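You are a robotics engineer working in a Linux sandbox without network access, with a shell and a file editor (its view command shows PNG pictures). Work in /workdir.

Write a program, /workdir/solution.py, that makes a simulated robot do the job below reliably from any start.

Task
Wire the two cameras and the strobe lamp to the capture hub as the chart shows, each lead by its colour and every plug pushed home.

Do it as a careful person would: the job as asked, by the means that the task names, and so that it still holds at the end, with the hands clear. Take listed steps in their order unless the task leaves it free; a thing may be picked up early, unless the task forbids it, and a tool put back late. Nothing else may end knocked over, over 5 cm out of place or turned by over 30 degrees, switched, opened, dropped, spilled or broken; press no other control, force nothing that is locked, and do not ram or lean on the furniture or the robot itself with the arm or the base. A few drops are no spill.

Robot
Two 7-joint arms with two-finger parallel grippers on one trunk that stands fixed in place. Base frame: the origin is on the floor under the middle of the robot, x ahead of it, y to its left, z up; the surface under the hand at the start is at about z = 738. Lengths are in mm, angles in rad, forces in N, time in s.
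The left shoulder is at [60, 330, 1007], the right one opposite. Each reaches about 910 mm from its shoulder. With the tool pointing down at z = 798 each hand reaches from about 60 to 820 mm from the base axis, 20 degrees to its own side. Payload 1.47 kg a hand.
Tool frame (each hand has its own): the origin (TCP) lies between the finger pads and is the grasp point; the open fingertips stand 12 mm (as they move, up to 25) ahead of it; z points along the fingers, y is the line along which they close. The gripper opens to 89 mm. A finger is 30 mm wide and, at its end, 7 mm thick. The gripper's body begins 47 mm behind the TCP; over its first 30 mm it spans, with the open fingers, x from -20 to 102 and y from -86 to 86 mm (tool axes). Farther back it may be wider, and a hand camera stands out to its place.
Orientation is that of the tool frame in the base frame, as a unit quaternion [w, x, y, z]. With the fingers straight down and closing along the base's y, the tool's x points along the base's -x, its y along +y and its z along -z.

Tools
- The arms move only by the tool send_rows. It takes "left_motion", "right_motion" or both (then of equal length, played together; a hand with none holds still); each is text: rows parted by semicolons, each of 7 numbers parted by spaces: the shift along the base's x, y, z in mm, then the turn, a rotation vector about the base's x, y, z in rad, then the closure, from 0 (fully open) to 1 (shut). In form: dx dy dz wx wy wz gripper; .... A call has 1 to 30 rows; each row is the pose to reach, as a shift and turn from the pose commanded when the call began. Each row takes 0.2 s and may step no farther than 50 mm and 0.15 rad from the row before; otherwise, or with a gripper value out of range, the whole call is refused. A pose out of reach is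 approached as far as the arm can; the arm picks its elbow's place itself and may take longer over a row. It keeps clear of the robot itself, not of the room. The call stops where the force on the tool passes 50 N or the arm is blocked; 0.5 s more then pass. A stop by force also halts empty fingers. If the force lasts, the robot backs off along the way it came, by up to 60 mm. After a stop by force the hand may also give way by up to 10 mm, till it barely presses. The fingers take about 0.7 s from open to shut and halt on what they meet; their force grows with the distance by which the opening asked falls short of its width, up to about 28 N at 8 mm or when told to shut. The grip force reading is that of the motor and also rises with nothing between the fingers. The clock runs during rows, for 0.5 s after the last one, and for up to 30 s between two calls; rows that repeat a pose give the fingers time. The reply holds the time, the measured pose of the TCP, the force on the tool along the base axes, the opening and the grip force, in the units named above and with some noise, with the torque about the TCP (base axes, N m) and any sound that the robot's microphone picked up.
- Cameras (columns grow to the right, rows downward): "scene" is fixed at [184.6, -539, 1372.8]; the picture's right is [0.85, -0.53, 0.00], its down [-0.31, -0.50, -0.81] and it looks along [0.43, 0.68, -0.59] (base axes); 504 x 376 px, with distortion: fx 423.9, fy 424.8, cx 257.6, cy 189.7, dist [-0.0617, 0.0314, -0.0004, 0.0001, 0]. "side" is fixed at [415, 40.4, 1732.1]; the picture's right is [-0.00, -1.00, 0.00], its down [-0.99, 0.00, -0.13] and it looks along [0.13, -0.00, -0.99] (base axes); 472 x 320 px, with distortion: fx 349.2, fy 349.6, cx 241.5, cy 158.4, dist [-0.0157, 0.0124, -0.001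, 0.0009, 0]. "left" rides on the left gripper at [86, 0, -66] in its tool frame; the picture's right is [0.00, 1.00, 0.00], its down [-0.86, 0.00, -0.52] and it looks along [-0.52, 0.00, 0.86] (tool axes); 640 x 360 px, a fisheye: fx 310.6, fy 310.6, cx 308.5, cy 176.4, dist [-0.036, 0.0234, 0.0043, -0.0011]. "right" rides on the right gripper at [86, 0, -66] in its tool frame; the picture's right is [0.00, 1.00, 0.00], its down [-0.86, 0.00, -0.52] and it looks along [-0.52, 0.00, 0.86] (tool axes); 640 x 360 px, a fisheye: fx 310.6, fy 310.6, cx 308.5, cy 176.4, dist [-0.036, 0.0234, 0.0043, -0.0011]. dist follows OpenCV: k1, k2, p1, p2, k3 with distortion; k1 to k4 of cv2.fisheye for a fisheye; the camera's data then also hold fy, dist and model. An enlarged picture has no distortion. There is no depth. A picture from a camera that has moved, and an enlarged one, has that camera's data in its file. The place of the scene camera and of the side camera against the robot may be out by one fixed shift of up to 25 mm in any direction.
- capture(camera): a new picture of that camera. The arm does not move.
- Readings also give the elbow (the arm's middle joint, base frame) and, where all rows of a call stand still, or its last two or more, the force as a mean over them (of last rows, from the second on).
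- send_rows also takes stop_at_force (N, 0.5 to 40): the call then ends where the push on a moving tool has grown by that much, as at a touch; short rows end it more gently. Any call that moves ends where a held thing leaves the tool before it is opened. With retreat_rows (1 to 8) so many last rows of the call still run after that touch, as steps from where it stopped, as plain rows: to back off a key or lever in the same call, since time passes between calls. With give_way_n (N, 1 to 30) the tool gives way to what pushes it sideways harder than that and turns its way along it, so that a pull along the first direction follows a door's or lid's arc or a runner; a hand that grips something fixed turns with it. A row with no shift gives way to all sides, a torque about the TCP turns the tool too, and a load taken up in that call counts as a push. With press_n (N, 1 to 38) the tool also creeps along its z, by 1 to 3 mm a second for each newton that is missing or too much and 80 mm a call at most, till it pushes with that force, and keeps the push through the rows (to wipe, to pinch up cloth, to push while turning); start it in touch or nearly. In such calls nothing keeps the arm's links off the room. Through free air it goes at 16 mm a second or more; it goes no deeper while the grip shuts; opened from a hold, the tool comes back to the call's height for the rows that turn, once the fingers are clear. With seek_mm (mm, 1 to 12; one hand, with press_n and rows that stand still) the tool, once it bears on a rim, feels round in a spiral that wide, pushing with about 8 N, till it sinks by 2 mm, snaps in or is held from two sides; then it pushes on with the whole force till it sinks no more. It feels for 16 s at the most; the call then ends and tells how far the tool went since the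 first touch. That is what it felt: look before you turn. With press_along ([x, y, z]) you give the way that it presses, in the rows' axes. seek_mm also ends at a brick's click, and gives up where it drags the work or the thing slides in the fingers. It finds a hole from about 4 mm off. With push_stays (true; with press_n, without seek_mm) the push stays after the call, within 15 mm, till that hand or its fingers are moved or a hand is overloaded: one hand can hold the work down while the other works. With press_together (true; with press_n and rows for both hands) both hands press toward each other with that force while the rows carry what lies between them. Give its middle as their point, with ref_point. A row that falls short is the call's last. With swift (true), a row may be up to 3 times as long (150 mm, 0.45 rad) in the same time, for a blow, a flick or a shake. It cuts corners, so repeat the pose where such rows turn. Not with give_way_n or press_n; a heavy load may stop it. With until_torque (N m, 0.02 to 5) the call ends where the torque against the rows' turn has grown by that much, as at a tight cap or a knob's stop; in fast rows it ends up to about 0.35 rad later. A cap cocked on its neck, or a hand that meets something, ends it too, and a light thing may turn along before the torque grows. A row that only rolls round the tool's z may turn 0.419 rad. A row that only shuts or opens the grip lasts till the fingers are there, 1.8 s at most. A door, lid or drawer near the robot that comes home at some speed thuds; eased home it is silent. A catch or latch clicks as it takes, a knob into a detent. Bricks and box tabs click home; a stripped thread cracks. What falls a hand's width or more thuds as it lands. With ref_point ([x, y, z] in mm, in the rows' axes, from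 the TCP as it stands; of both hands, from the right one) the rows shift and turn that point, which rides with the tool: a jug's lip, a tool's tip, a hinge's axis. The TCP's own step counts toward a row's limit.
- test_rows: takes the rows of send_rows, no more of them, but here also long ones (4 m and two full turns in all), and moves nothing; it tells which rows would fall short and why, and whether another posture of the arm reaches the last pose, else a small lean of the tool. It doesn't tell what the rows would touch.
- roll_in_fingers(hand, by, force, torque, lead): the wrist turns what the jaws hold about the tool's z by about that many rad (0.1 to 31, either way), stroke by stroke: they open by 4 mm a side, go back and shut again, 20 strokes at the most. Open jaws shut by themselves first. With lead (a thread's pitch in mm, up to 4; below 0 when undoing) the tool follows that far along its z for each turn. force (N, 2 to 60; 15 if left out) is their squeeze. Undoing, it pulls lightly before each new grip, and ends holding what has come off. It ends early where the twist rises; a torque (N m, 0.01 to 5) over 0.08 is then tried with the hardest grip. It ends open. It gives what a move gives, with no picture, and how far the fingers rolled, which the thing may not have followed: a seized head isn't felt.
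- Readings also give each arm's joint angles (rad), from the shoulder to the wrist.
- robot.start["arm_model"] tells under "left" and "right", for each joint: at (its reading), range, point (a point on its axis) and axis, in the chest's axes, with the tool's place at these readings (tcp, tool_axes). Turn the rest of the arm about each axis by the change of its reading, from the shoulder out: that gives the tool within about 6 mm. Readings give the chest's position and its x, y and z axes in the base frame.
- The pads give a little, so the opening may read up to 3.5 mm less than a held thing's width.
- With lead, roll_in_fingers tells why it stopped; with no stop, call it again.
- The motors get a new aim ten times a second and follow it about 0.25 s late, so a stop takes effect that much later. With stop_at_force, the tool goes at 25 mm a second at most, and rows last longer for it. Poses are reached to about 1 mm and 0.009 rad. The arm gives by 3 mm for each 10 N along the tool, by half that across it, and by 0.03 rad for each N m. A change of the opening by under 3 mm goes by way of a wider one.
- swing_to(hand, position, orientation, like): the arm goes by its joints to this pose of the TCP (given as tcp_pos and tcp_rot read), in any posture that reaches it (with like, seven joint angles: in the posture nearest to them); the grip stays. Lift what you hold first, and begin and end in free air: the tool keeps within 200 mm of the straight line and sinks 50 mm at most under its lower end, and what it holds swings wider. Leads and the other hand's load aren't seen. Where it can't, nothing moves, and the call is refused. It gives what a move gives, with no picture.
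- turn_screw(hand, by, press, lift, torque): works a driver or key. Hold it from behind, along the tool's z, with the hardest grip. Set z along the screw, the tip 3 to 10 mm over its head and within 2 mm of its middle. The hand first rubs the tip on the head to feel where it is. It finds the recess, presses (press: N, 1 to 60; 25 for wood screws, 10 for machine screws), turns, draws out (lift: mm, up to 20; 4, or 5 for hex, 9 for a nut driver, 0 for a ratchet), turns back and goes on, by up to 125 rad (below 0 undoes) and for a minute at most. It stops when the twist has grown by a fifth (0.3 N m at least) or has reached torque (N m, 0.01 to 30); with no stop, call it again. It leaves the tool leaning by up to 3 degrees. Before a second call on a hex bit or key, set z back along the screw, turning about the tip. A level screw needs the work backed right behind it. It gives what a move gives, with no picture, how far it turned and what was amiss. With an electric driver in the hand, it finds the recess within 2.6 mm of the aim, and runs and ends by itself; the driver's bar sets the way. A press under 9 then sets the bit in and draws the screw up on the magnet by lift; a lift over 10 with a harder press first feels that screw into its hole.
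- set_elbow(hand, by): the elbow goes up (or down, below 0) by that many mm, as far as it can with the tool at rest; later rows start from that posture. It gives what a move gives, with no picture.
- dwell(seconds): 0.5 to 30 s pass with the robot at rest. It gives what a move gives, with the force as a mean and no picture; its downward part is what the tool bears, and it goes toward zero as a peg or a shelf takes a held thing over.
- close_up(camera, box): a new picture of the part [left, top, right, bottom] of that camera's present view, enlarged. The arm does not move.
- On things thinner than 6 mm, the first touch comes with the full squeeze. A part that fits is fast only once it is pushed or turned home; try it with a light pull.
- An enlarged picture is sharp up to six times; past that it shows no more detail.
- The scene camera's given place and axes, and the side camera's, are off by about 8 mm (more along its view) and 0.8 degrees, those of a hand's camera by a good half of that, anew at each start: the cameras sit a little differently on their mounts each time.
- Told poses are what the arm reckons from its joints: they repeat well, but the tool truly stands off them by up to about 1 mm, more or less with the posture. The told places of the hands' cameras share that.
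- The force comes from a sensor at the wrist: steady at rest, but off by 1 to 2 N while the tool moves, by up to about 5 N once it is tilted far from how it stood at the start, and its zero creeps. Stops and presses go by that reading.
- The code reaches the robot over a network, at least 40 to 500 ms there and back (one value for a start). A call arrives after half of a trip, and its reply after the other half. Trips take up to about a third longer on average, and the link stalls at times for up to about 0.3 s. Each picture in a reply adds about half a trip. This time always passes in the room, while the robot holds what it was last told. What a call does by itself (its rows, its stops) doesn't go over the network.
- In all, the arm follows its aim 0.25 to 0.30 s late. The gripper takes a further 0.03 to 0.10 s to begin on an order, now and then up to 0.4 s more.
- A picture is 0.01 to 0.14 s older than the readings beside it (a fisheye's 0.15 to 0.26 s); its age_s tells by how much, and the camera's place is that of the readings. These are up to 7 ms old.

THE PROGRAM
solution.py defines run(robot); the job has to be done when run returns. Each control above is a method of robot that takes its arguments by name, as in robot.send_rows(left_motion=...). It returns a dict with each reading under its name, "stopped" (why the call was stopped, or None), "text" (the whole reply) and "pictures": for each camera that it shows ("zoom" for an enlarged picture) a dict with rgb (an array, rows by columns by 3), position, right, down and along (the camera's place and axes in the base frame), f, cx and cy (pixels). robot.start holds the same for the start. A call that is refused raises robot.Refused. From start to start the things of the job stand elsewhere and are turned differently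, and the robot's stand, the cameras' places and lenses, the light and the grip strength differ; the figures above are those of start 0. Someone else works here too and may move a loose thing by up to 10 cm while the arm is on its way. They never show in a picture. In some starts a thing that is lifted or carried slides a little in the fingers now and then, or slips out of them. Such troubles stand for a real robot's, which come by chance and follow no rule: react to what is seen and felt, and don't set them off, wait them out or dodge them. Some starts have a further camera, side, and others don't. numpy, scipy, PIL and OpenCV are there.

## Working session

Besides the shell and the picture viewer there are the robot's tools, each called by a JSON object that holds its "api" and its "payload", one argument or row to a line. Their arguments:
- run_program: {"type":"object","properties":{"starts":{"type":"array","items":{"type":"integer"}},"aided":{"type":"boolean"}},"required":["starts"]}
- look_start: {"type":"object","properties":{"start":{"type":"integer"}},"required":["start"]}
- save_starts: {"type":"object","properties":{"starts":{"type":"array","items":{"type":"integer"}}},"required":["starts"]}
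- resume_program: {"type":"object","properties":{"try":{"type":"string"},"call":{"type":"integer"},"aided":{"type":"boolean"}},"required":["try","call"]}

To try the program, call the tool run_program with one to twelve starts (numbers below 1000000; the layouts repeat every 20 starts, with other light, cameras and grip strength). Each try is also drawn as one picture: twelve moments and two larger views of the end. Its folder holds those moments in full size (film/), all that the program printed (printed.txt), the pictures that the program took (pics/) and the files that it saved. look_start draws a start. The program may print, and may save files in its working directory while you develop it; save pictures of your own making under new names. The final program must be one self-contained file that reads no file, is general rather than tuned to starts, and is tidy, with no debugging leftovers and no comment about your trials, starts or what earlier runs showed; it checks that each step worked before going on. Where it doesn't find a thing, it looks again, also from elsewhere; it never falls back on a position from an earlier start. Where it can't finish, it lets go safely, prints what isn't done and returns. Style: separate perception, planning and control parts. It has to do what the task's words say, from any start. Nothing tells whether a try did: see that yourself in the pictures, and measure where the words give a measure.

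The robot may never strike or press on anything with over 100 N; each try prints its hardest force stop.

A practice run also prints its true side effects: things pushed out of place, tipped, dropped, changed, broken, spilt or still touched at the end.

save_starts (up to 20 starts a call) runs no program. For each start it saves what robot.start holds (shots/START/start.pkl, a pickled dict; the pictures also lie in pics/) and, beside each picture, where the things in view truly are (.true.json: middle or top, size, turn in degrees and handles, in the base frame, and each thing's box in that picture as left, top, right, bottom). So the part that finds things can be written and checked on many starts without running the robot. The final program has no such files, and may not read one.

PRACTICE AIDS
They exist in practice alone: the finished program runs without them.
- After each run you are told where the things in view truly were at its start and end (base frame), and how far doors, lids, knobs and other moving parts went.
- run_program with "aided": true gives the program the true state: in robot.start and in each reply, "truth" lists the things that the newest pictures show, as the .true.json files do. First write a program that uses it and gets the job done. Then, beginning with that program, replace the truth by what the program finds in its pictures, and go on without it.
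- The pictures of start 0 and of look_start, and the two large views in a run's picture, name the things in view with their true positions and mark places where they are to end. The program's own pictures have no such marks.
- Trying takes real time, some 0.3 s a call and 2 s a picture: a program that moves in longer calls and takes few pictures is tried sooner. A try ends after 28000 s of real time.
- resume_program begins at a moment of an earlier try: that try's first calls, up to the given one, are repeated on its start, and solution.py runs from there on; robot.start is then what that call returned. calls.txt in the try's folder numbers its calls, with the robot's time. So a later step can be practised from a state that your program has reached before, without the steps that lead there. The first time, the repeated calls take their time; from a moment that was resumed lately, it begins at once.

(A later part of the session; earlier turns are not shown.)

{"api": "run_program", "payload": {
  "starts": [220,233,226,227,224,221,222,228,236,238]
}}

```text
start 220: the program ran to its end; ended at 618 s after 267 calls; force stops 0; side effects: none; picture: runs/022_start220/film.png
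truly, at the start (base frame, mm): red lead middle [475.0, 135.0, 743.0]; red plug middle [568.0, 175.0, 747.0], turned -82.0 degrees; red plug middle [576.0, 124.0, 747.0], turned -82.0 degrees; green lead middle [432.0, 259.0, 743.0]; green plug middle [534.0, 279.0, 747.0], turned -94.0 degrees; green plug middle [530.0, 227.0, 747.0], turned -94.0 degrees; blue lead middle [457.0, 49.0, 747.0]; blue plug middle [549.0, 77.0, 748.0], turned 113.0 degrees; blue plug middle [528.0, -8.0, 747.0], turned 47.0 degrees; orange lead middle [474.0, -195.0, 743.0]; orange plug middle [559.0, -137.0, 747.0], turned -70.0 degrees; orange plug middle [576.0, -186.0, 747.0], turned -70.0 degrees; yellow lead middle [501.0, -51.0, 743.0]; yellow plug middle [600.0, -32.0, 747.0], turned -94.0 degrees; yellow plug middle [597.0, -84.0, 747.0], turned -95.0 degrees; marker block middle [564.0, 455.0, 752.0], turned -96.0 degrees
truly, at the end (base frame, mm): red lead middle [563.0, 210.0, 761.0]; red plug middle [652.0, 297.0, 778.0], turned -90.0 degrees; red plug middle [652.0, 124.0, 778.0], turned -91.0 degrees; green lead middle [556.0, 211.0, 763.0]; green plug middle [654.0, 253.0, 778.0], turned -90.0 degrees; green plug middle [654.0, 168.0, 778.0], turned -90.0 degrees; blue lead middle [569.0, -32.0, 779.0]; blue plug middle [652.0, 36.0, 778.0], turned 91.0 degrees; blue plug middle [652.0, -92.0, 778.0], turned 89.0 degrees; orange lead middle [572.0, -28.0, 764.0]; orange plug middle [654.0, 80.0, 778.0], turned -89.0 degrees; orange plug middle [654.0, -136.0, 778.0], turned -90.0 degrees; yellow lead middle [571.0, -112.0, 761.0]; yellow plug middle [652.0, -8.0, 778.0], turned -89.0 degrees; yellow plug middle [652.0, -217.0, 778.0], turned -90.0 degrees; marker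 block middle [564.0, 455.0, 752.0], turned -96.0 degrees
all ten plugs are home

start 233: the program ran to its end; ended at 529 s after 290 calls; force stops 0; side effects: none; picture: runs/022_start233/film.png
truly, at the start (base frame, mm): red lead middle [450.0, 185.0, 743.0]; red plug middle [551.0, 176.0, 747.0], turned -110.0 degrees; red plug middle [534.0, 127.0, 747.0], turned -110.0 degrees; green lead middle [404.0, 269.0, 743.0]; green plug middle [507.0, 276.0, 747.0], turned -100.0 degrees; green plug middle [498.0, 225.0, 747.0], turned -100.0 degrees; blue lead middle [437.0, 44.0, 743.0]; blue plug middle [530.0, 84.0, 747.0], turned -82.0 degrees; blue plug middle [538.0, 33.0, 747.0], turned -82.0 degrees; orange lead middle [419.0, -191.0, 743.0]; orange plug middle [513.0, -149.0, 747.0], turned -81.0 degrees; orange plug middle [522.0, -200.0, 747.0], turned -81.0 degrees; yellow lead middle [410.0, -57.0, 743.0]; yellow plug middle [509.0, -36.0, 747.0], turned -93.0 degrees; yellow plug middle [507.0, -87.0, 747.0], turned -93.0 degrees; marker block middle [514.0, 455.0, 752.0], turned -96.0 degrees
truly, at the end (base frame, mm): red lead middle [513.0, 210.0, 762.0]; red plug middle [602.0, 297.0, 778.0], turned -90.0 degrees; red plug middle [602.0, 124.0, 779.0], turned -91.0 degrees; green lead middle [506.0, 210.0, 764.0]; green plug middle [604.0, 253.0, 779.0], turned -90.0 degrees; green plug middle [604.0, 168.0, 778.0], turned -90.0 degrees; blue lead middle [509.0, -29.0, 761.0]; blue plug middle [602.0, 36.0, 778.0], turned -90.0 degrees; blue plug middle [602.0, -93.0, 778.0], turned -90.0 degrees; orange lead middle [521.0, -28.0, 769.0]; orange plug middle [604.0, 80.0, 778.0], turned -89.0 degrees; orange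 plug middle [604.0, -137.0, 778.0], turned -90.0 degrees; yellow lead middle [520.0, -113.0, 765.0]; yellow plug middle [602.0, -8.0, 778.0], turned -89.0 degrees; yellow plug middle [602.0, -217.0, 778.0], turned -90.0 degrees; marker block middle [514.0, 455.0, 752.0], turned -96.0 degrees
all ten plugs are home

start 226: the program ran to its end; ended at 637 s after 304 calls; force stops 0; side effects: none; picture: runs/022_start226/film.png
truly, at the start (base frame, mm): red lead middle [473.0, 120.0, 743.0]; red plug middle [574.0, 122.0, 747.0], turned -104.0 degrees; red plug middle [562.0, 72.0, 747.0], turned -104.0 degrees; green lead middle [497.0, 209.0, 743.0]; green plug middle [583.0, 266.0, 747.0], turned -71.0 degrees; green plug middle [599.0, 217.0, 747.0], turned -71.0 degrees; blue lead middle [490.0, -46.0, 743.0]; blue plug middle [572.0, 16.0, 747.0], turned -66.0 degrees; blue plug middle [588.0, -32.0, 747.0], turned -68.0 degrees; orange lead middle [474.0, -206.0, 743.0]; orange plug middle [576.0, -191.0, 747.0], turned -97.0 degrees; orange plug middle [570.0, -243.0, 747.0], turned -97.0 degrees; yellow lead middle [470.0, -114.0, 744.0]; yellow plug middle [569.0, -99.0, 748.0], turned -94.0 degrees; yellow plug middle [566.0, -150.0, 747.0], turned -98.0 degrees
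truly, at the end (base frame, mm): red lead middle [563.0, 161.0, 763.0]; red plug middle [652.0, 247.0, 778.0], turned -90.0 degrees; red plug middle [652.0, 74.0, 778.0], turned -90.0 degrees; green lead middle [556.0, 160.0, 764.0]; green plug middle [654.0, 203.0, 778.0], turned -90.0 degrees; green plug middle [654.0, 118.0, 778.0], turned -90.0 degrees; blue lead middle [558.0, -78.0, 763.0]; blue plug middle [652.0, -14.0, 779.0], turned -90.0 degrees; blue plug middle [652.0, -143.0, 778.0], turned -90.0 degrees; orange lead middle [571.0, -78.0, 769.0]; orange plug middle [654.0, 30.0, 778.0], turned -89.0 degrees; orange plug middle [654.0, -186.0, 778.0], turned -90.0 degrees; yellow lead middle [570.0, -162.0, 764.0]; yellow plug middle [652.0, -58.0, 778.0], turned -90.0 degrees; yellow plug middle [652.0, -267.0, 778.0], turned -90.0 degrees; marker block middle [509.0, 505.0, 752.0], turned -6.0 degrees
all ten plugs are home

start 227: the program ran to its end; ended at 548 s after 273 calls; force stops 0; side effects: none; picture: runs/022_start227/film.png
truly, at the start (base frame, mm): red lead middle [390.0, 23.0, 743.0]; red plug middle [490.0, 36.0, 747.0], turned -98.0 degrees; red plug middle [483.0, -15.0, 747.0], turned -98.0 degrees; green lead middle [369.0, 127.0, 743.0]; green plug middle [471.0, 142.0, 747.0], turned -97.0 degrees; green plug middle [466.0, 90.0, 747.0], turned -97.0 degrees; blue lead middle [351.0, -105.0, 743.0]; blue plug middle [447.0, -74.0, 747.0], turned -87.0 degrees; blue plug middle [450.0, -126.0, 747.0], turned -87.0 degrees; orange lead middle [391.0, -326.0, 743.0]; orange plug middle [490.0, -298.0, 747.0], turned -89.0 degrees; orange plug middle [491.0, -350.0, 747.0], turned -89.0 degrees;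 yellow lead middle [325.0, -214.0, 743.0]; yellow plug middle [422.0, -185.0, 747.0], turned -88.0 degrees; yellow plug middle [424.0, -236.0, 747.0], turned -88.0 degrees; marker block middle [464.0, 305.0, 752.0], turned -96.0 degrees
truly, at the end (base frame, mm): red lead middle [464.0, 60.0, 761.0]; red plug middle [552.0, 147.0, 778.0], turned -90.0 degrees; red plug middle [552.0, -26.0, 778.0], turned -91.0 degrees; green lead middle [456.0, 54.0, 764.0]; green plug middle [554.0, 103.0, 778.0], turned -90.0 degrees; green plug middle [554.0, 18.0, 778.0], turned -90.0 degrees; blue lead middle [459.0, -179.0, 761.0]; blue plug middle [552.0, -114.0, 778.0], turned -90.0 degrees; blue plug middle [552.0, -243.0, 778.0], turned -90.0 degrees; orange lead middle [471.0, -178.0, 769.0]; orange plug middle [554.0, -70.0, 778.0], turned -89.0 degrees; orange plug middle [554.0, -287.0, 778.0], turned -90.0 degrees; yellow lead middle [470.0, -262.0, 763.0]; yellow plug middle [552.0, -158.0, 778.0], turned -90.0 degrees; yellow plug middle [552.0, -367.0, 778.0], turned -90.0 degrees; marker block middle [409.0, 405.0, 752.0], turned -6.0 degrees
all ten plugs are home

start 224: the program ran to its end; ended at 614 s after 313 calls; force stops 0; side effects: none; picture: runs/022_start224/film.png
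truly, at the start (base frame, mm): red lead middle [541.0, -14.0, 743.0]; red plug middle [641.0, 5.0, 747.0], turned -93.0 degrees; red plug middle [637.0, -46.0, 747.0], turned -94.0 degrees; green lead middle [498.0, 72.0, 743.0]; green plug middle [593.0, 112.0, 747.0], turned -77.0 degrees; green plug middle [600.0, 65.0, 747.0], turned -82.0 degrees; blue lead middle [546.0, -137.0, 743.0]; blue plug middle [638.0, -94.0, 747.0], turned -79.0 degrees; blue plug middle [647.0, -145.0, 747.0], turned -79.0 degrees; orange lead middle [502.0, -361.0, 743.0]; orange plug middle [599.0, -325.0, 747.0], turned -84.0 degrees; orange plug middle [604.0, -377.0, 747.0], turned -84.0 degrees; yellow lead middle [513.0, -257.0, 743.0]; yellow plug middle [599.0, -203.0, 747.0], turned -73.0 degrees; yellow plug middle [614.0, -252.0, 747.0], turned -73.0 degrees; marker block middle [614.0, 305.0, 752.0], turned -96.0 degrees
truly, at the end (base frame, mm): red lead middle [614.0, 60.0, 760.0]; red plug middle [702.0, 147.0, 778.0], turned -90.0 degrees; red plug middle [702.0, -26.0, 778.0], turned -90.0 degrees; green lead middle [606.0, 60.0, 763.0]; green plug middle [704.0, 103.0, 778.0], turned -90.0 degrees; green plug middle [704.0, 18.0, 778.0], turned -90.0 degrees; blue lead middle [608.0, -180.0, 765.0]; blue plug middle [702.0, -114.0, 778.0], turned -90.0 degrees; blue plug middle [702.0, -243.0, 778.0], turned -90.0 degrees; orange lead middle [639.0, -178.0, 772.0]; orange plug middle [704.0, -286.0, 778.0], turned -90.0 degrees; orange plug middle [704.0, -70.0, 778.0], turned -89.0 degrees; yellow lead middle [622.0, -263.0, 759.0]; yellow plug middle [702.0, -158.0, 778.0], turned -89.0 degrees; yellow plug middle [702.0, -367.0, 778.0], turned -90.0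 degrees; marker block middle [559.0, 405.0, 752.0], turned -6.0 degrees
the fingers did not shut on the orange lead alone
all ten plugs are home

start 221: the program ran to its end; ended at 619 s after 334 calls; force stops 0; side effects: none; picture: runs/022_start221/film.png
truly, at the start (base frame, mm): red lead middle [347.0, 143.0, 743.0]; red plug middle [447.0, 157.0, 747.0], turned -97.0 degrees; red plug middle [441.0, 105.0, 747.0], turned -97.0 degrees; green lead middle [387.0, 276.0, 743.0]; green plug middle [486.0, 304.0, 747.0], turned -88.0 degrees; green plug middle [488.0, 252.0, 747.0], turned -88.0 degrees; blue lead middle [409.0, 71.0, 743.0]; blue plug middle [511.0, 87.0, 747.0], turned -99.0 degrees; blue plug middle [503.0, 36.0, 747.0], turned -99.0 degrees; orange lead middle [354.0, -206.0, 743.0]; orange plug middle [449.0, -166.0, 747.0], turned -82.0 degrees; orange plug middle [456.0, -218.0, 747.0], turned -82.0 degrees; yellow lead middle [380.0, -56.0, 743.0]; yellow plug middle [480.0, -37.0, 747.0], turned -94.0 degrees; yellow plug middle [476.0, -89.0, 747.0], turned -94.0 degrees; marker block middle [464.0, 455.0, 752.0], turned -96.0 degrees
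truly, at the end (base frame, mm): red lead middle [463.0, 210.0, 762.0]; red plug middle [552.0, 297.0, 778.0], turned -90.0 degrees; red plug middle [552.0, 124.0, 778.0], turned -91.0 degrees; green lead middle [457.0, 218.0, 764.0]; green plug middle [554.0, 253.0, 778.0], turned -90.0 degrees; green plug middle [554.0, 168.0, 778.0], turned -90.0 degrees; blue lead middle [459.0, -32.0, 760.0]; blue plug middle [552.0, 36.0, 778.0], turned -90.0 degrees; blue plug middle [552.0, -93.0, 778.0], turned -91.0 degrees; orange lead middle [471.0, -28.0, 768.0]; orange plug middle [554.0, 80.0, 778.0], turned -90.0 degrees; orange plug middle [554.0, -137.0, 779.0], turned -90.0 degrees; yellow lead middle [471.0, -112.0, 759.0]; yellow plug middle [552.0, -9.0, 778.0], turned -88.0 degrees; yellow plug middle [552.0, -217.0, 778.0], turned -90.0 degrees; marker block middle [464.0, 455.0, 752.0], turned -96.0 degrees
the plug slipped out of the fingers
the plug slipped out of the fingers
the plug slipped out of the fingers
all ten plugs are home

start 222: the program ran to its end; ended at 546 s after 314 calls; force stops 0; side effects: none; picture: runs/022_start222/film.png
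truly, at the start (base frame, mm): red lead middle [338.0, 83.0, 743.0]; red plug middle [422.0, 113.0, 747.0], turned -89.0 degrees; red plug middle [447.0, 79.0, 747.0], turned -82.0 degrees; green lead middle [363.0, 185.0, 743.0]; green plug middle [449.0, 236.0, 747.0], turned -74.0 degrees; green plug middle [468.0, 189.0, 747.0], turned -76.0 degrees; blue lead middle [361.0, 11.0, 743.0]; blue plug middle [458.0, 43.0, 747.0], turned -86.0 degrees; blue plug middle [459.0, -8.0, 747.0], turned -87.0 degrees; orange lead middle [400.0, -276.0, 743.0]; orange plug middle [471.0, -201.0, 747.0], turned -58.0 degrees; orange plug middle [499.0, -245.0, 747.0], turned -58.0 degrees; yellow lead middle [388.0, -78.0, 743.0]; yellow plug middle [488.0, -66.0, 747.0], turned -98.0 degrees; yellow plug middle [481.0, -117.0, 747.0], turned -98.0 degrees; marker block middle [464.0, 405.0, 752.0], turned -96.0 degrees
truly, at the end (base frame, mm): red lead middle [463.0, 159.0, 762.0]; red plug middle [552.0, 247.0, 778.0], turned -90.0 degrees; red plug middle [552.0, 74.0, 778.0], turned -90.0 degrees; green lead middle [456.0, 160.0, 765.0]; green plug middle [554.0, 203.0, 779.0], turned -90.0 degrees; green plug middle [554.0, 118.0, 778.0], turned -90.0 degrees; blue lead middle [458.0, -79.0, 760.0]; blue plug middle [552.0, -14.0, 778.0], turned -89.0 degrees; blue plug middle [552.0, -143.0, 778.0], turned -91.0 degrees; orange lead middle [471.0, -78.0, 768.0]; orange plug middle [554.0, 30.0, 778.0], turned -89.0 degrees; orange plug middle [554.0, -187.0, 779.0], turned -90.0 degrees; yellow lead middle [470.0, -162.0, 763.0]; yellow plug middle [552.0, -58.0, 778.0], turned -89.0 degrees; yellow plug middle [552.0, -267.0, 778.0], turned -90.0 degrees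; marker block middle [464.0, 405.0, 752.0], turned -96.0 degrees
the plug slipped out of the fingers
the plug slipped out of the fingers
the plug slipped out of the fingers
all ten plugs are home

start 228: the program ran to its end; ended at 570 s after 328 calls; force stops 0; side effects: none; picture: runs/022_start228/film.png
truly, at the start (base frame, mm): red lead middle [452.0, 41.0, 743.0]; red plug middle [525.0, 112.0, 747.0], turned -60.0 degrees; red plug middle [550.0, 66.0, 747.0], turned -61.0 degrees; green lead middle [422.0, 232.0, 743.0]; green plug middle [523.0, 214.0, 747.0], turned -115.0 degrees; green plug middle [501.0, 167.0, 747.0], turned -115.0 degrees; blue lead middle [406.0, -12.0, 744.0]; blue plug middle [505.0, 3.0, 748.0], turned -94.0 degrees; blue plug middle [501.0, -49.0, 747.0], turned -98.0 degrees; orange lead middle [458.0, -210.0, 743.0]; orange plug middle [561.0, -200.0, 747.0], turned -99.0 degrees; orange plug middle [552.0, -252.0, 747.0], turned -99.0 degrees; yellow lead middle [431.0, -105.0, 743.0]; yellow plug middle [532.0, -93.0, 747.0], turned -98.0 degrees; yellow plug middle [525.0, -144.0, 747.0], turned -98.0 degrees; marker block middle [514.0, 405.0, 752.0], turned -96.0 degrees
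truly, at the end (base frame, mm): red lead middle [514.0, 159.0, 761.0]; red plug middle [602.0, 247.0, 778.0], turned -90.0 degrees; red plug middle [602.0, 74.0, 778.0], turned -91.0 degrees; green lead middle [506.0, 161.0, 762.0]; green plug middle [604.0, 203.0, 778.0], turned -90.0 degrees; green plug middle [604.0, 118.0, 778.0], turned -90.0 degrees; blue lead middle [509.0, -78.0, 761.0]; blue plug middle [602.0, -14.0, 778.0], turned -90.0 degrees; blue plug middle [602.0, -143.0, 778.0], turned -90.0 degrees; orange lead middle [521.0, -79.0, 768.0]; orange plug middle [604.0, 30.0, 779.0], turned -89.0 degrees; orange plug middle [604.0, -187.0, 779.0], turned -90.0 degrees; yellow lead middle [522.0, -161.0, 758.0]; yellow plug middle [602.0, -58.0, 778.0], turned -89.0 degrees; yellow plug middle [602.0, -267.0, 778.0], turned -90.0 degrees; marker block middle [459.0, 505.0, 752.0], turned -6.0 degrees
the plug slipped out of the fingers
the plug slipped out of the fingers
the plug slipped out of the fingers
all ten plugs are home

start 236: the program ran to its end; ended at 664 s after 364 calls; force stops 0; side effects: none; picture: runs/022_start236/film.png
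truly, at the start (base frame, mm): red lead middle [425.0, -19.0, 744.0]; red plug middle [522.0, 5.0, 748.0], turned -87.0 degrees; red plug middle [523.0, -37.0, 747.0], turned -88.0 degrees; green lead middle [464.0, 52.0, 743.0]; green plug middle [547.0, 113.0, 747.0], turned -68.0 degrees; green plug middle [566.0, 64.0, 747.0], turned -68.0 degrees; blue lead middle [447.0, -120.0, 744.0]; blue plug middle [547.0, -81.0, 747.0], turned -82.0 degrees; blue plug middle [542.0, -135.0, 747.0], turned -83.0 degrees; orange lead middle [386.0, -311.0, 743.0]; orange plug middle [489.0, -308.0, 747.0], turned -103.0 degrees; orange plug middle [478.0, -359.0, 747.0], turned -103.0 degrees; yellow lead middle [405.0, -188.0, 745.0]; yellow plug middle [494.0, -186.0, 747.0], turned -109.0 degrees; yellow plug middle [506.0, -232.0, 747.0], turned -101.0 degrees; marker block middle [514.0, 305.0, 752.0], turned -96.0 degrees
truly, at the end (base frame, mm): red lead middle [514.0, 59.0, 760.0]; red plug middle [602.0, 147.0, 778.0], turned -90.0 degrees; red plug middle [602.0, -26.0, 778.0], turned -91.0 degrees; green lead middle [511.0, 78.0, 763.0]; green plug middle [604.0, 103.0, 779.0], turned -90.0 degrees; green plug middle [604.0, 18.0, 778.0], turned -91.0 degrees; blue lead middle [509.0, -179.0, 760.0]; blue plug middle [602.0, -114.0, 778.0], turned -90.0 degrees; blue plug middle [602.0, -242.0, 778.0], turned -91.0 degrees; orange lead middle [521.0, -178.0, 770.0]; orange plug middle [604.0, -70.0, 778.0], turned -90.0 degrees; orange plug middle [604.0, -286.0, 779.0], turned -90.0 degrees; yellow lead middle [519.0, -262.0, 766.0]; yellow plug middle [602.0, -158.0, 778.0], turned -89.0 degrees; yellow plug middle [602.0, -367.0, 778.0], turned -90.0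 degrees; marker block middle [459.0, 405.0, 752.0], turned -6.0 degrees
the plug slipped out of the fingers
the plug slipped out of the fingers
the plug slipped out of the fingers
all ten plugs are home

start 238: the program ran to its end; ended at 625 s after 321 calls; force stops 0; side effects: none; picture: runs/022_start238/film.png
truly, at the start (base frame, mm): red lead middle [574.0, 77.0, 747.0]; red plug middle [677.0, 58.0, 749.0], turned -116.0 degrees; red plug middle [640.0, -3.0, 748.0], turned -126.0 degrees; green lead middle [552.0, 98.0, 743.0]; green plug middle [639.0, 154.0, 747.0], turned -71.0 degrees; green plug middle [655.0, 105.0, 747.0], turned -71.0 degrees; blue lead middle [511.0, -65.0, 743.0]; blue plug middle [610.0, -45.0, 747.0], turned -94.0 degrees; blue plug middle [607.0, -97.0, 747.0], turned -94.0 degrees; orange lead middle [483.0, -245.0, 743.0]; orange plug middle [585.0, -231.0, 747.0], turned -97.0 degrees; orange plug middle [579.0, -283.0, 747.0], turned -97.0 degrees; yellow lead middle [526.0, -153.0, 743.0]; yellow plug middle [626.0, -138.0, 747.0], turned -96.0 degrees; yellow plug middle [621.0, -189.0, 747.0], turned -96.0 degrees; marker block middle [614.0, 355.0, 752.0], turned -96.0 degrees
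truly, at the end (base frame, mm): red lead middle [613.0, 111.0, 763.0]; red plug middle [702.0, 197.0, 778.0], turned -90.0 degrees; red plug middle [702.0, 25.0, 778.0], turned -91.0 degrees; green lead middle [607.0, 107.0, 761.0]; green plug middle [704.0, 153.0, 778.0], turned -90.0 degrees; green plug middle [704.0, 68.0, 778.0], turned -90.0 degrees; blue lead middle [609.0, -128.0, 760.0]; blue plug middle [702.0, -64.0, 778.0], turned -90.0 degrees; blue plug middle [702.0, -192.0, 777.0], turned -91.0 degrees; orange lead middle [622.0, -128.0, 768.0]; orange plug middle [704.0, -20.0, 778.0], turned -89.0 degrees; orange plug middle [704.0, -236.0, 779.0], turned -90.0 degrees; yellow lead middle [621.0, -212.0, 760.0]; yellow plug middle [702.0, -108.0, 778.0], turned -88.0 degrees; yellow plug middle [702.0, -317.0, 778.0], turned -90.0 degrees; marker block middle [559.0, 455.0, 752.0], turned -6.0 degrees
the plug slipped out of the fingers
the plug slipped out of the fingers
the plug slipped out of the fingers
all ten plugs are home
```

```bash
cd /workdir/dev; mkdir -p v5; cp p1_base.py p2_see.py p3_plan.py p4_act.py v5/; sh short.sh $(cd ../runs; ls -d 022_*) | sed -E 's/ \| [ybr]:[a-zA-Z]+ [lr]\([-0-9,°]+\) ok//g; s/ SNAG TROUBLE the plug slipped out of the fingers//g; s/\{strands[^}]*\}//g' | cut -c1-1100; python3 ortho.py 022_start220@2,-1 022_start233@2,-1 022_start226@4 022_start224@2,-2,-1
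```

```text
== 022_start220: 267 calls; all ten plugs are home
o:hDAB r(-95,-214,20°) {MADE CROSS orange 0} | o:+hDAB r(-78,-259,24°) P21 c10 mv | b:  {CROSSED blue 1} bcSY r(-127,-100,-42°) P21 c4 ok | b:hSYB l(-113,-44,82°) P21 c8 ok | g:hDAA l(-123,145,-4°) mv | g:rcDA l(-120,198,-4°) mv | g:hDAA l(-167,144,-11°) ok | g:rcDA l(-151,236,72°) ok | o:  {CROSSED orange 1} hDAB r(-182,-284,-41°) ok | o:+bcDA r(-154,-207,-82°) s0.64 P29 c41 ok
== 022_start221: 334 calls; all ten plugs are home
o:hDAB r(-104,-244,8°) mv | o:bcDA r(-98,-296,9°) mv | g:hDAA l(-66,173,1°) mv | g:rcDA l(-78,221,-17°) mv | g:hDAA l(-165,135,-18°) ok | g:rcDA l(-146,237,68°) {DROP 8 of 20 [-122.  217.   44.]} | g:+rcDA l(-79,232,49°) Csw c325 mv | g:rcDA l(-59,279,50°) ok | o:+hDAB r(-157,-227,10°) {DROP 10 of 20 [-120. -126.   44.]} | o:+hDAB r(-90,-136,4°) z15.6 P21sw c168 ok | o:+bcDA r(-159,-210,-85°) P21 c29 {DROP 10 of 22 [-116. -189.   44.]} | o:+bcDA r(-95,-202,-64°) z10.2 P2 c128 mv![0.6, -0.3, 6.3] | o:+bcDA r(-84,-220,-64°) P21sw c48 slid(2,-6,-11°) ok
== 022_start222: 314 calls; all ten plugs are home
o:hDAB r(-86,-223,32°) mv | o:bcDA r(-136,-278,10°) mv | g:rcDA l(-105,210,16°) mv | g:hDAA l(-114,161,9°) mv | g:hDAA l(-175,153,2°) ok | g:rcDA l(-153,236,74°) {DROP 12 of 21 [-90. 216.  44.]} | g:+rcDA l(-79,246,52°) P21sw c96 ok | o:hDAB r(-166,-234,6°) {DROP 13 of 20 [-87. -65.  44.]} | o:+hDAB r(-58,-74,8°) s0.62 C c94 mv | o:+hDAB r(-89,-78,10°) P29 c32 ok | o:bcDA r(-163,-219,-88°) P21 c12 {DROP 9 of 21 [-126. -198.   44.]} | o:+bcDA r(-99,-206,-63°) P21sw c73 slid(0,-4,-6°) ok
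== 022_start224: 313 calls; all ten plugs are home
o:bcDA r(-100,-306,6°) {MADE CROSS orange 1} | o:+hDAB r(-116,-209,36°) P21 c24 mv | o:bcDA r(-147,-276,-18°) P21 c13 mv | o:+hDAB r(-216,-256,35°) P21 c13 mv | b:+bcSY r(-56,-72,11°) C c94 mv | b:bcSY r(-94,-84,5°) P25 c12 ok | g:rcDA l(-111,184,12°) mv | g:hDAA l(-110,137,4°) mv | g:hDAA l(-175,151,-0°) ok | g:rcDA l(-149,236,72°) ok | o:  {CROSSED orange 0} hDAB r(-164,-235,1°) ok | o:+bcDA r(-163,-172,-93°) P2 c138 TROUBLE the fingers did not shut on the orange lead alone | o:+bcDA r(-126,-107,-101°) P21 c49 ok
== 022_start226: 304 calls; all ten plugs are home
r:rcSY l(-78,88,-13°) {MADE CROSS red 0} | o:bcDA r(-84,-275,-7°) mv | o:+hDAB r(-81,-223,-7°) mv | o:bcDA r(-166,-323,-20°) mv | b:bcSY r(-65,-56,22°) P21 c2 ok | b:hSYB r(-81,-8,50°) P21 c13 ok | g:rcDA l(-72,241,19°) mv | g:hDAA l(-58,191,15°) mv | g:rcDA l(-132,256,9°) mv | r:  {CROSSED red 1} rcSY l(-111,-5,-50°) P21 c13 ok | g:+hDAA l(-152,187,10°) C c96 mv | g:+hDAA l(-194,177,5°) ok | g:rcDA l(-154,234,69°) ok | o:hDAB r(-165,-235,-1°) ok | o:bcDA r(-167,-204,-84°) P21 c10 ok
== 022_start227: 273 calls; all ten plugs are home
g:hDAA l(-88,158,-7°) {MADE CROSS green 1} | o:hDAB r(-64,-228,1°) mv | o:bcDA r(-134,-280,10°) mv | g:rcDA l(-91,261,34°) mv | g:  {CROSSED green 0} hDAA l(-165,210,5°) P21 c13 ok | g:+rcDA l(-139,182,34°) C c98 mv | g:rcDA l(-188,170,55°) ok | o:hDAB r(-165,-234,8°) ok | o:bcDA r(-166,-213,-88°) P21 c6 ok [hFL 0.9 0.76 -0.6] NOSNAP NOSNAP
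== 022_start228: 328 calls; all ten plugs are home
o:bcDA r(-52,-284,-9°) mv | g:hDAA l(-104,130,-25°) mv | g:rcDA l(-86,178,-25°) mv | g:hDAA l(-161,131,-17°) mv | g:hDAA l(-174,152,-0°) ok | g:rcDA l(-151,236,72°) {DROP 9 of 21 [-118.  215.   43.]} | g:+rcDA l(-93,234,56°) P21sw c92 ok | o:+hDAB r(-152,-236,-5°) {DROP 11 of 20 [-106. -107.   44.]} | o:+hDAB r(-76,-146,-7°) s0.68 P11 c156 mv | o:hDAB r(-50,-133,-4°) ok | o:+bcDA r(-160,-203,-80°) {DROP 14 of 21 [ -70. -182.   44.]} | o:+bcDA r(-67,-206,-53°) P2 c128 mv![-0.1, 0.2, 6.6] | o:bcDA r(-52,-226,-45°) ok
== 022_start233: 290 calls; all ten plugs are home
y:sFL r(-95,-168,-2°) {MADE CROSS yellow 1} | o:hDAB r(-91,-227,10°) mv | o:bcDA r(-84,-277,16°) mv | y:  {CROSSED yellow 0} +sFL r(-103,-67,35°) s0.61 P25sw c39 ok | g:+hDAA l(-106,142,-10°) P21sw c46 mv![1.4, -0.1, 3.2] | g:rcDA l(-99,192,-16°) mv | g:+hDAA l(-158,134,-28°) C c98 mv | g:hDAA l(-175,155,2°) ok | g:rcDA l(-153,234,72°) ok | o:hDAB r(-149,-231,4°) ok | o:+bcDA r(-164,-207,-86°) ok
== 022_start236: 364 calls; all ten plugs are home
o:bcDA r(-126,-292,-13°) mv | o:hDAB r(-115,-241,-10°) mv | b:+bcSY r(-38,-41,40°) P21 c13 slid(1,-6,-11°) ok | g:rcDA l(-58,188,22°) mv | g:hDAA l(-128,144,2°) mv | g:hDAA l(-175,152,0°) ok | g:rcDA l(-155,234,70°) {DROP 7 of 20 [-139.  214.   44.]} | g:+rcDA l(-82,219,48°) Csw c292 mv | g:+rcDA l(-130,218,61°) C c114 mv | g:+rcDA l(-141,190,70°) C c110 mv | g:+rcDA l(-169,175,97°) P21sw c39 ok | o:hDAB r(-165,-235,-3°) {DROP 10 of 20 [-124. -128.   43.]} | o:+hDAB r(-98,-130,5°) z29.1 P21sw c33 held:nosock ok | o:+bcDA r(-164,-217,-89°) P21 c10 {DROP 13 of 22 [ -94. -197.   44.]} | o:+bcDA r(-75,-206,-59°) P2 c128 mv![0.9, 0.3, 7.1] | o:bcDA r(-63,-227,-50°) ok
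== 022_start238: 321 calls; all ten plugs are home
o:bcDA r(-124,-265,-7°) mv | o:hDAB r(-119,-213,-4°) mv | g:rcDA l(-65,179,18°) mv | g:+hDAA l(-50,126,11°) P21 c26 mv | g:hDAA l(-174,153,1°) ok | g:rcDA l(-160,238,68°) {DROP 10 of 20 [-107.  219.   44.]} | g:+rcDA l(-52,212,30°) Csw c266 mv | g:rcDA l(-49,177,27°) ok | o:hDAB r(-164,-235,-4°) {DROP 7 of 20 [-162. -191.   44.]} | o:+hDAB r(-140,-195,-6°) P25 c8 ok | o:bcDA r(-170,-209,-87°) {DROP 15 of 22 [ -69. -187.   44.]} | o:+bcDA r(-64,-209,-58°) P11 c125 mv![0.2, -0.7, 7.7] | o:bcDA r(-48,-228,-46°) ok
```

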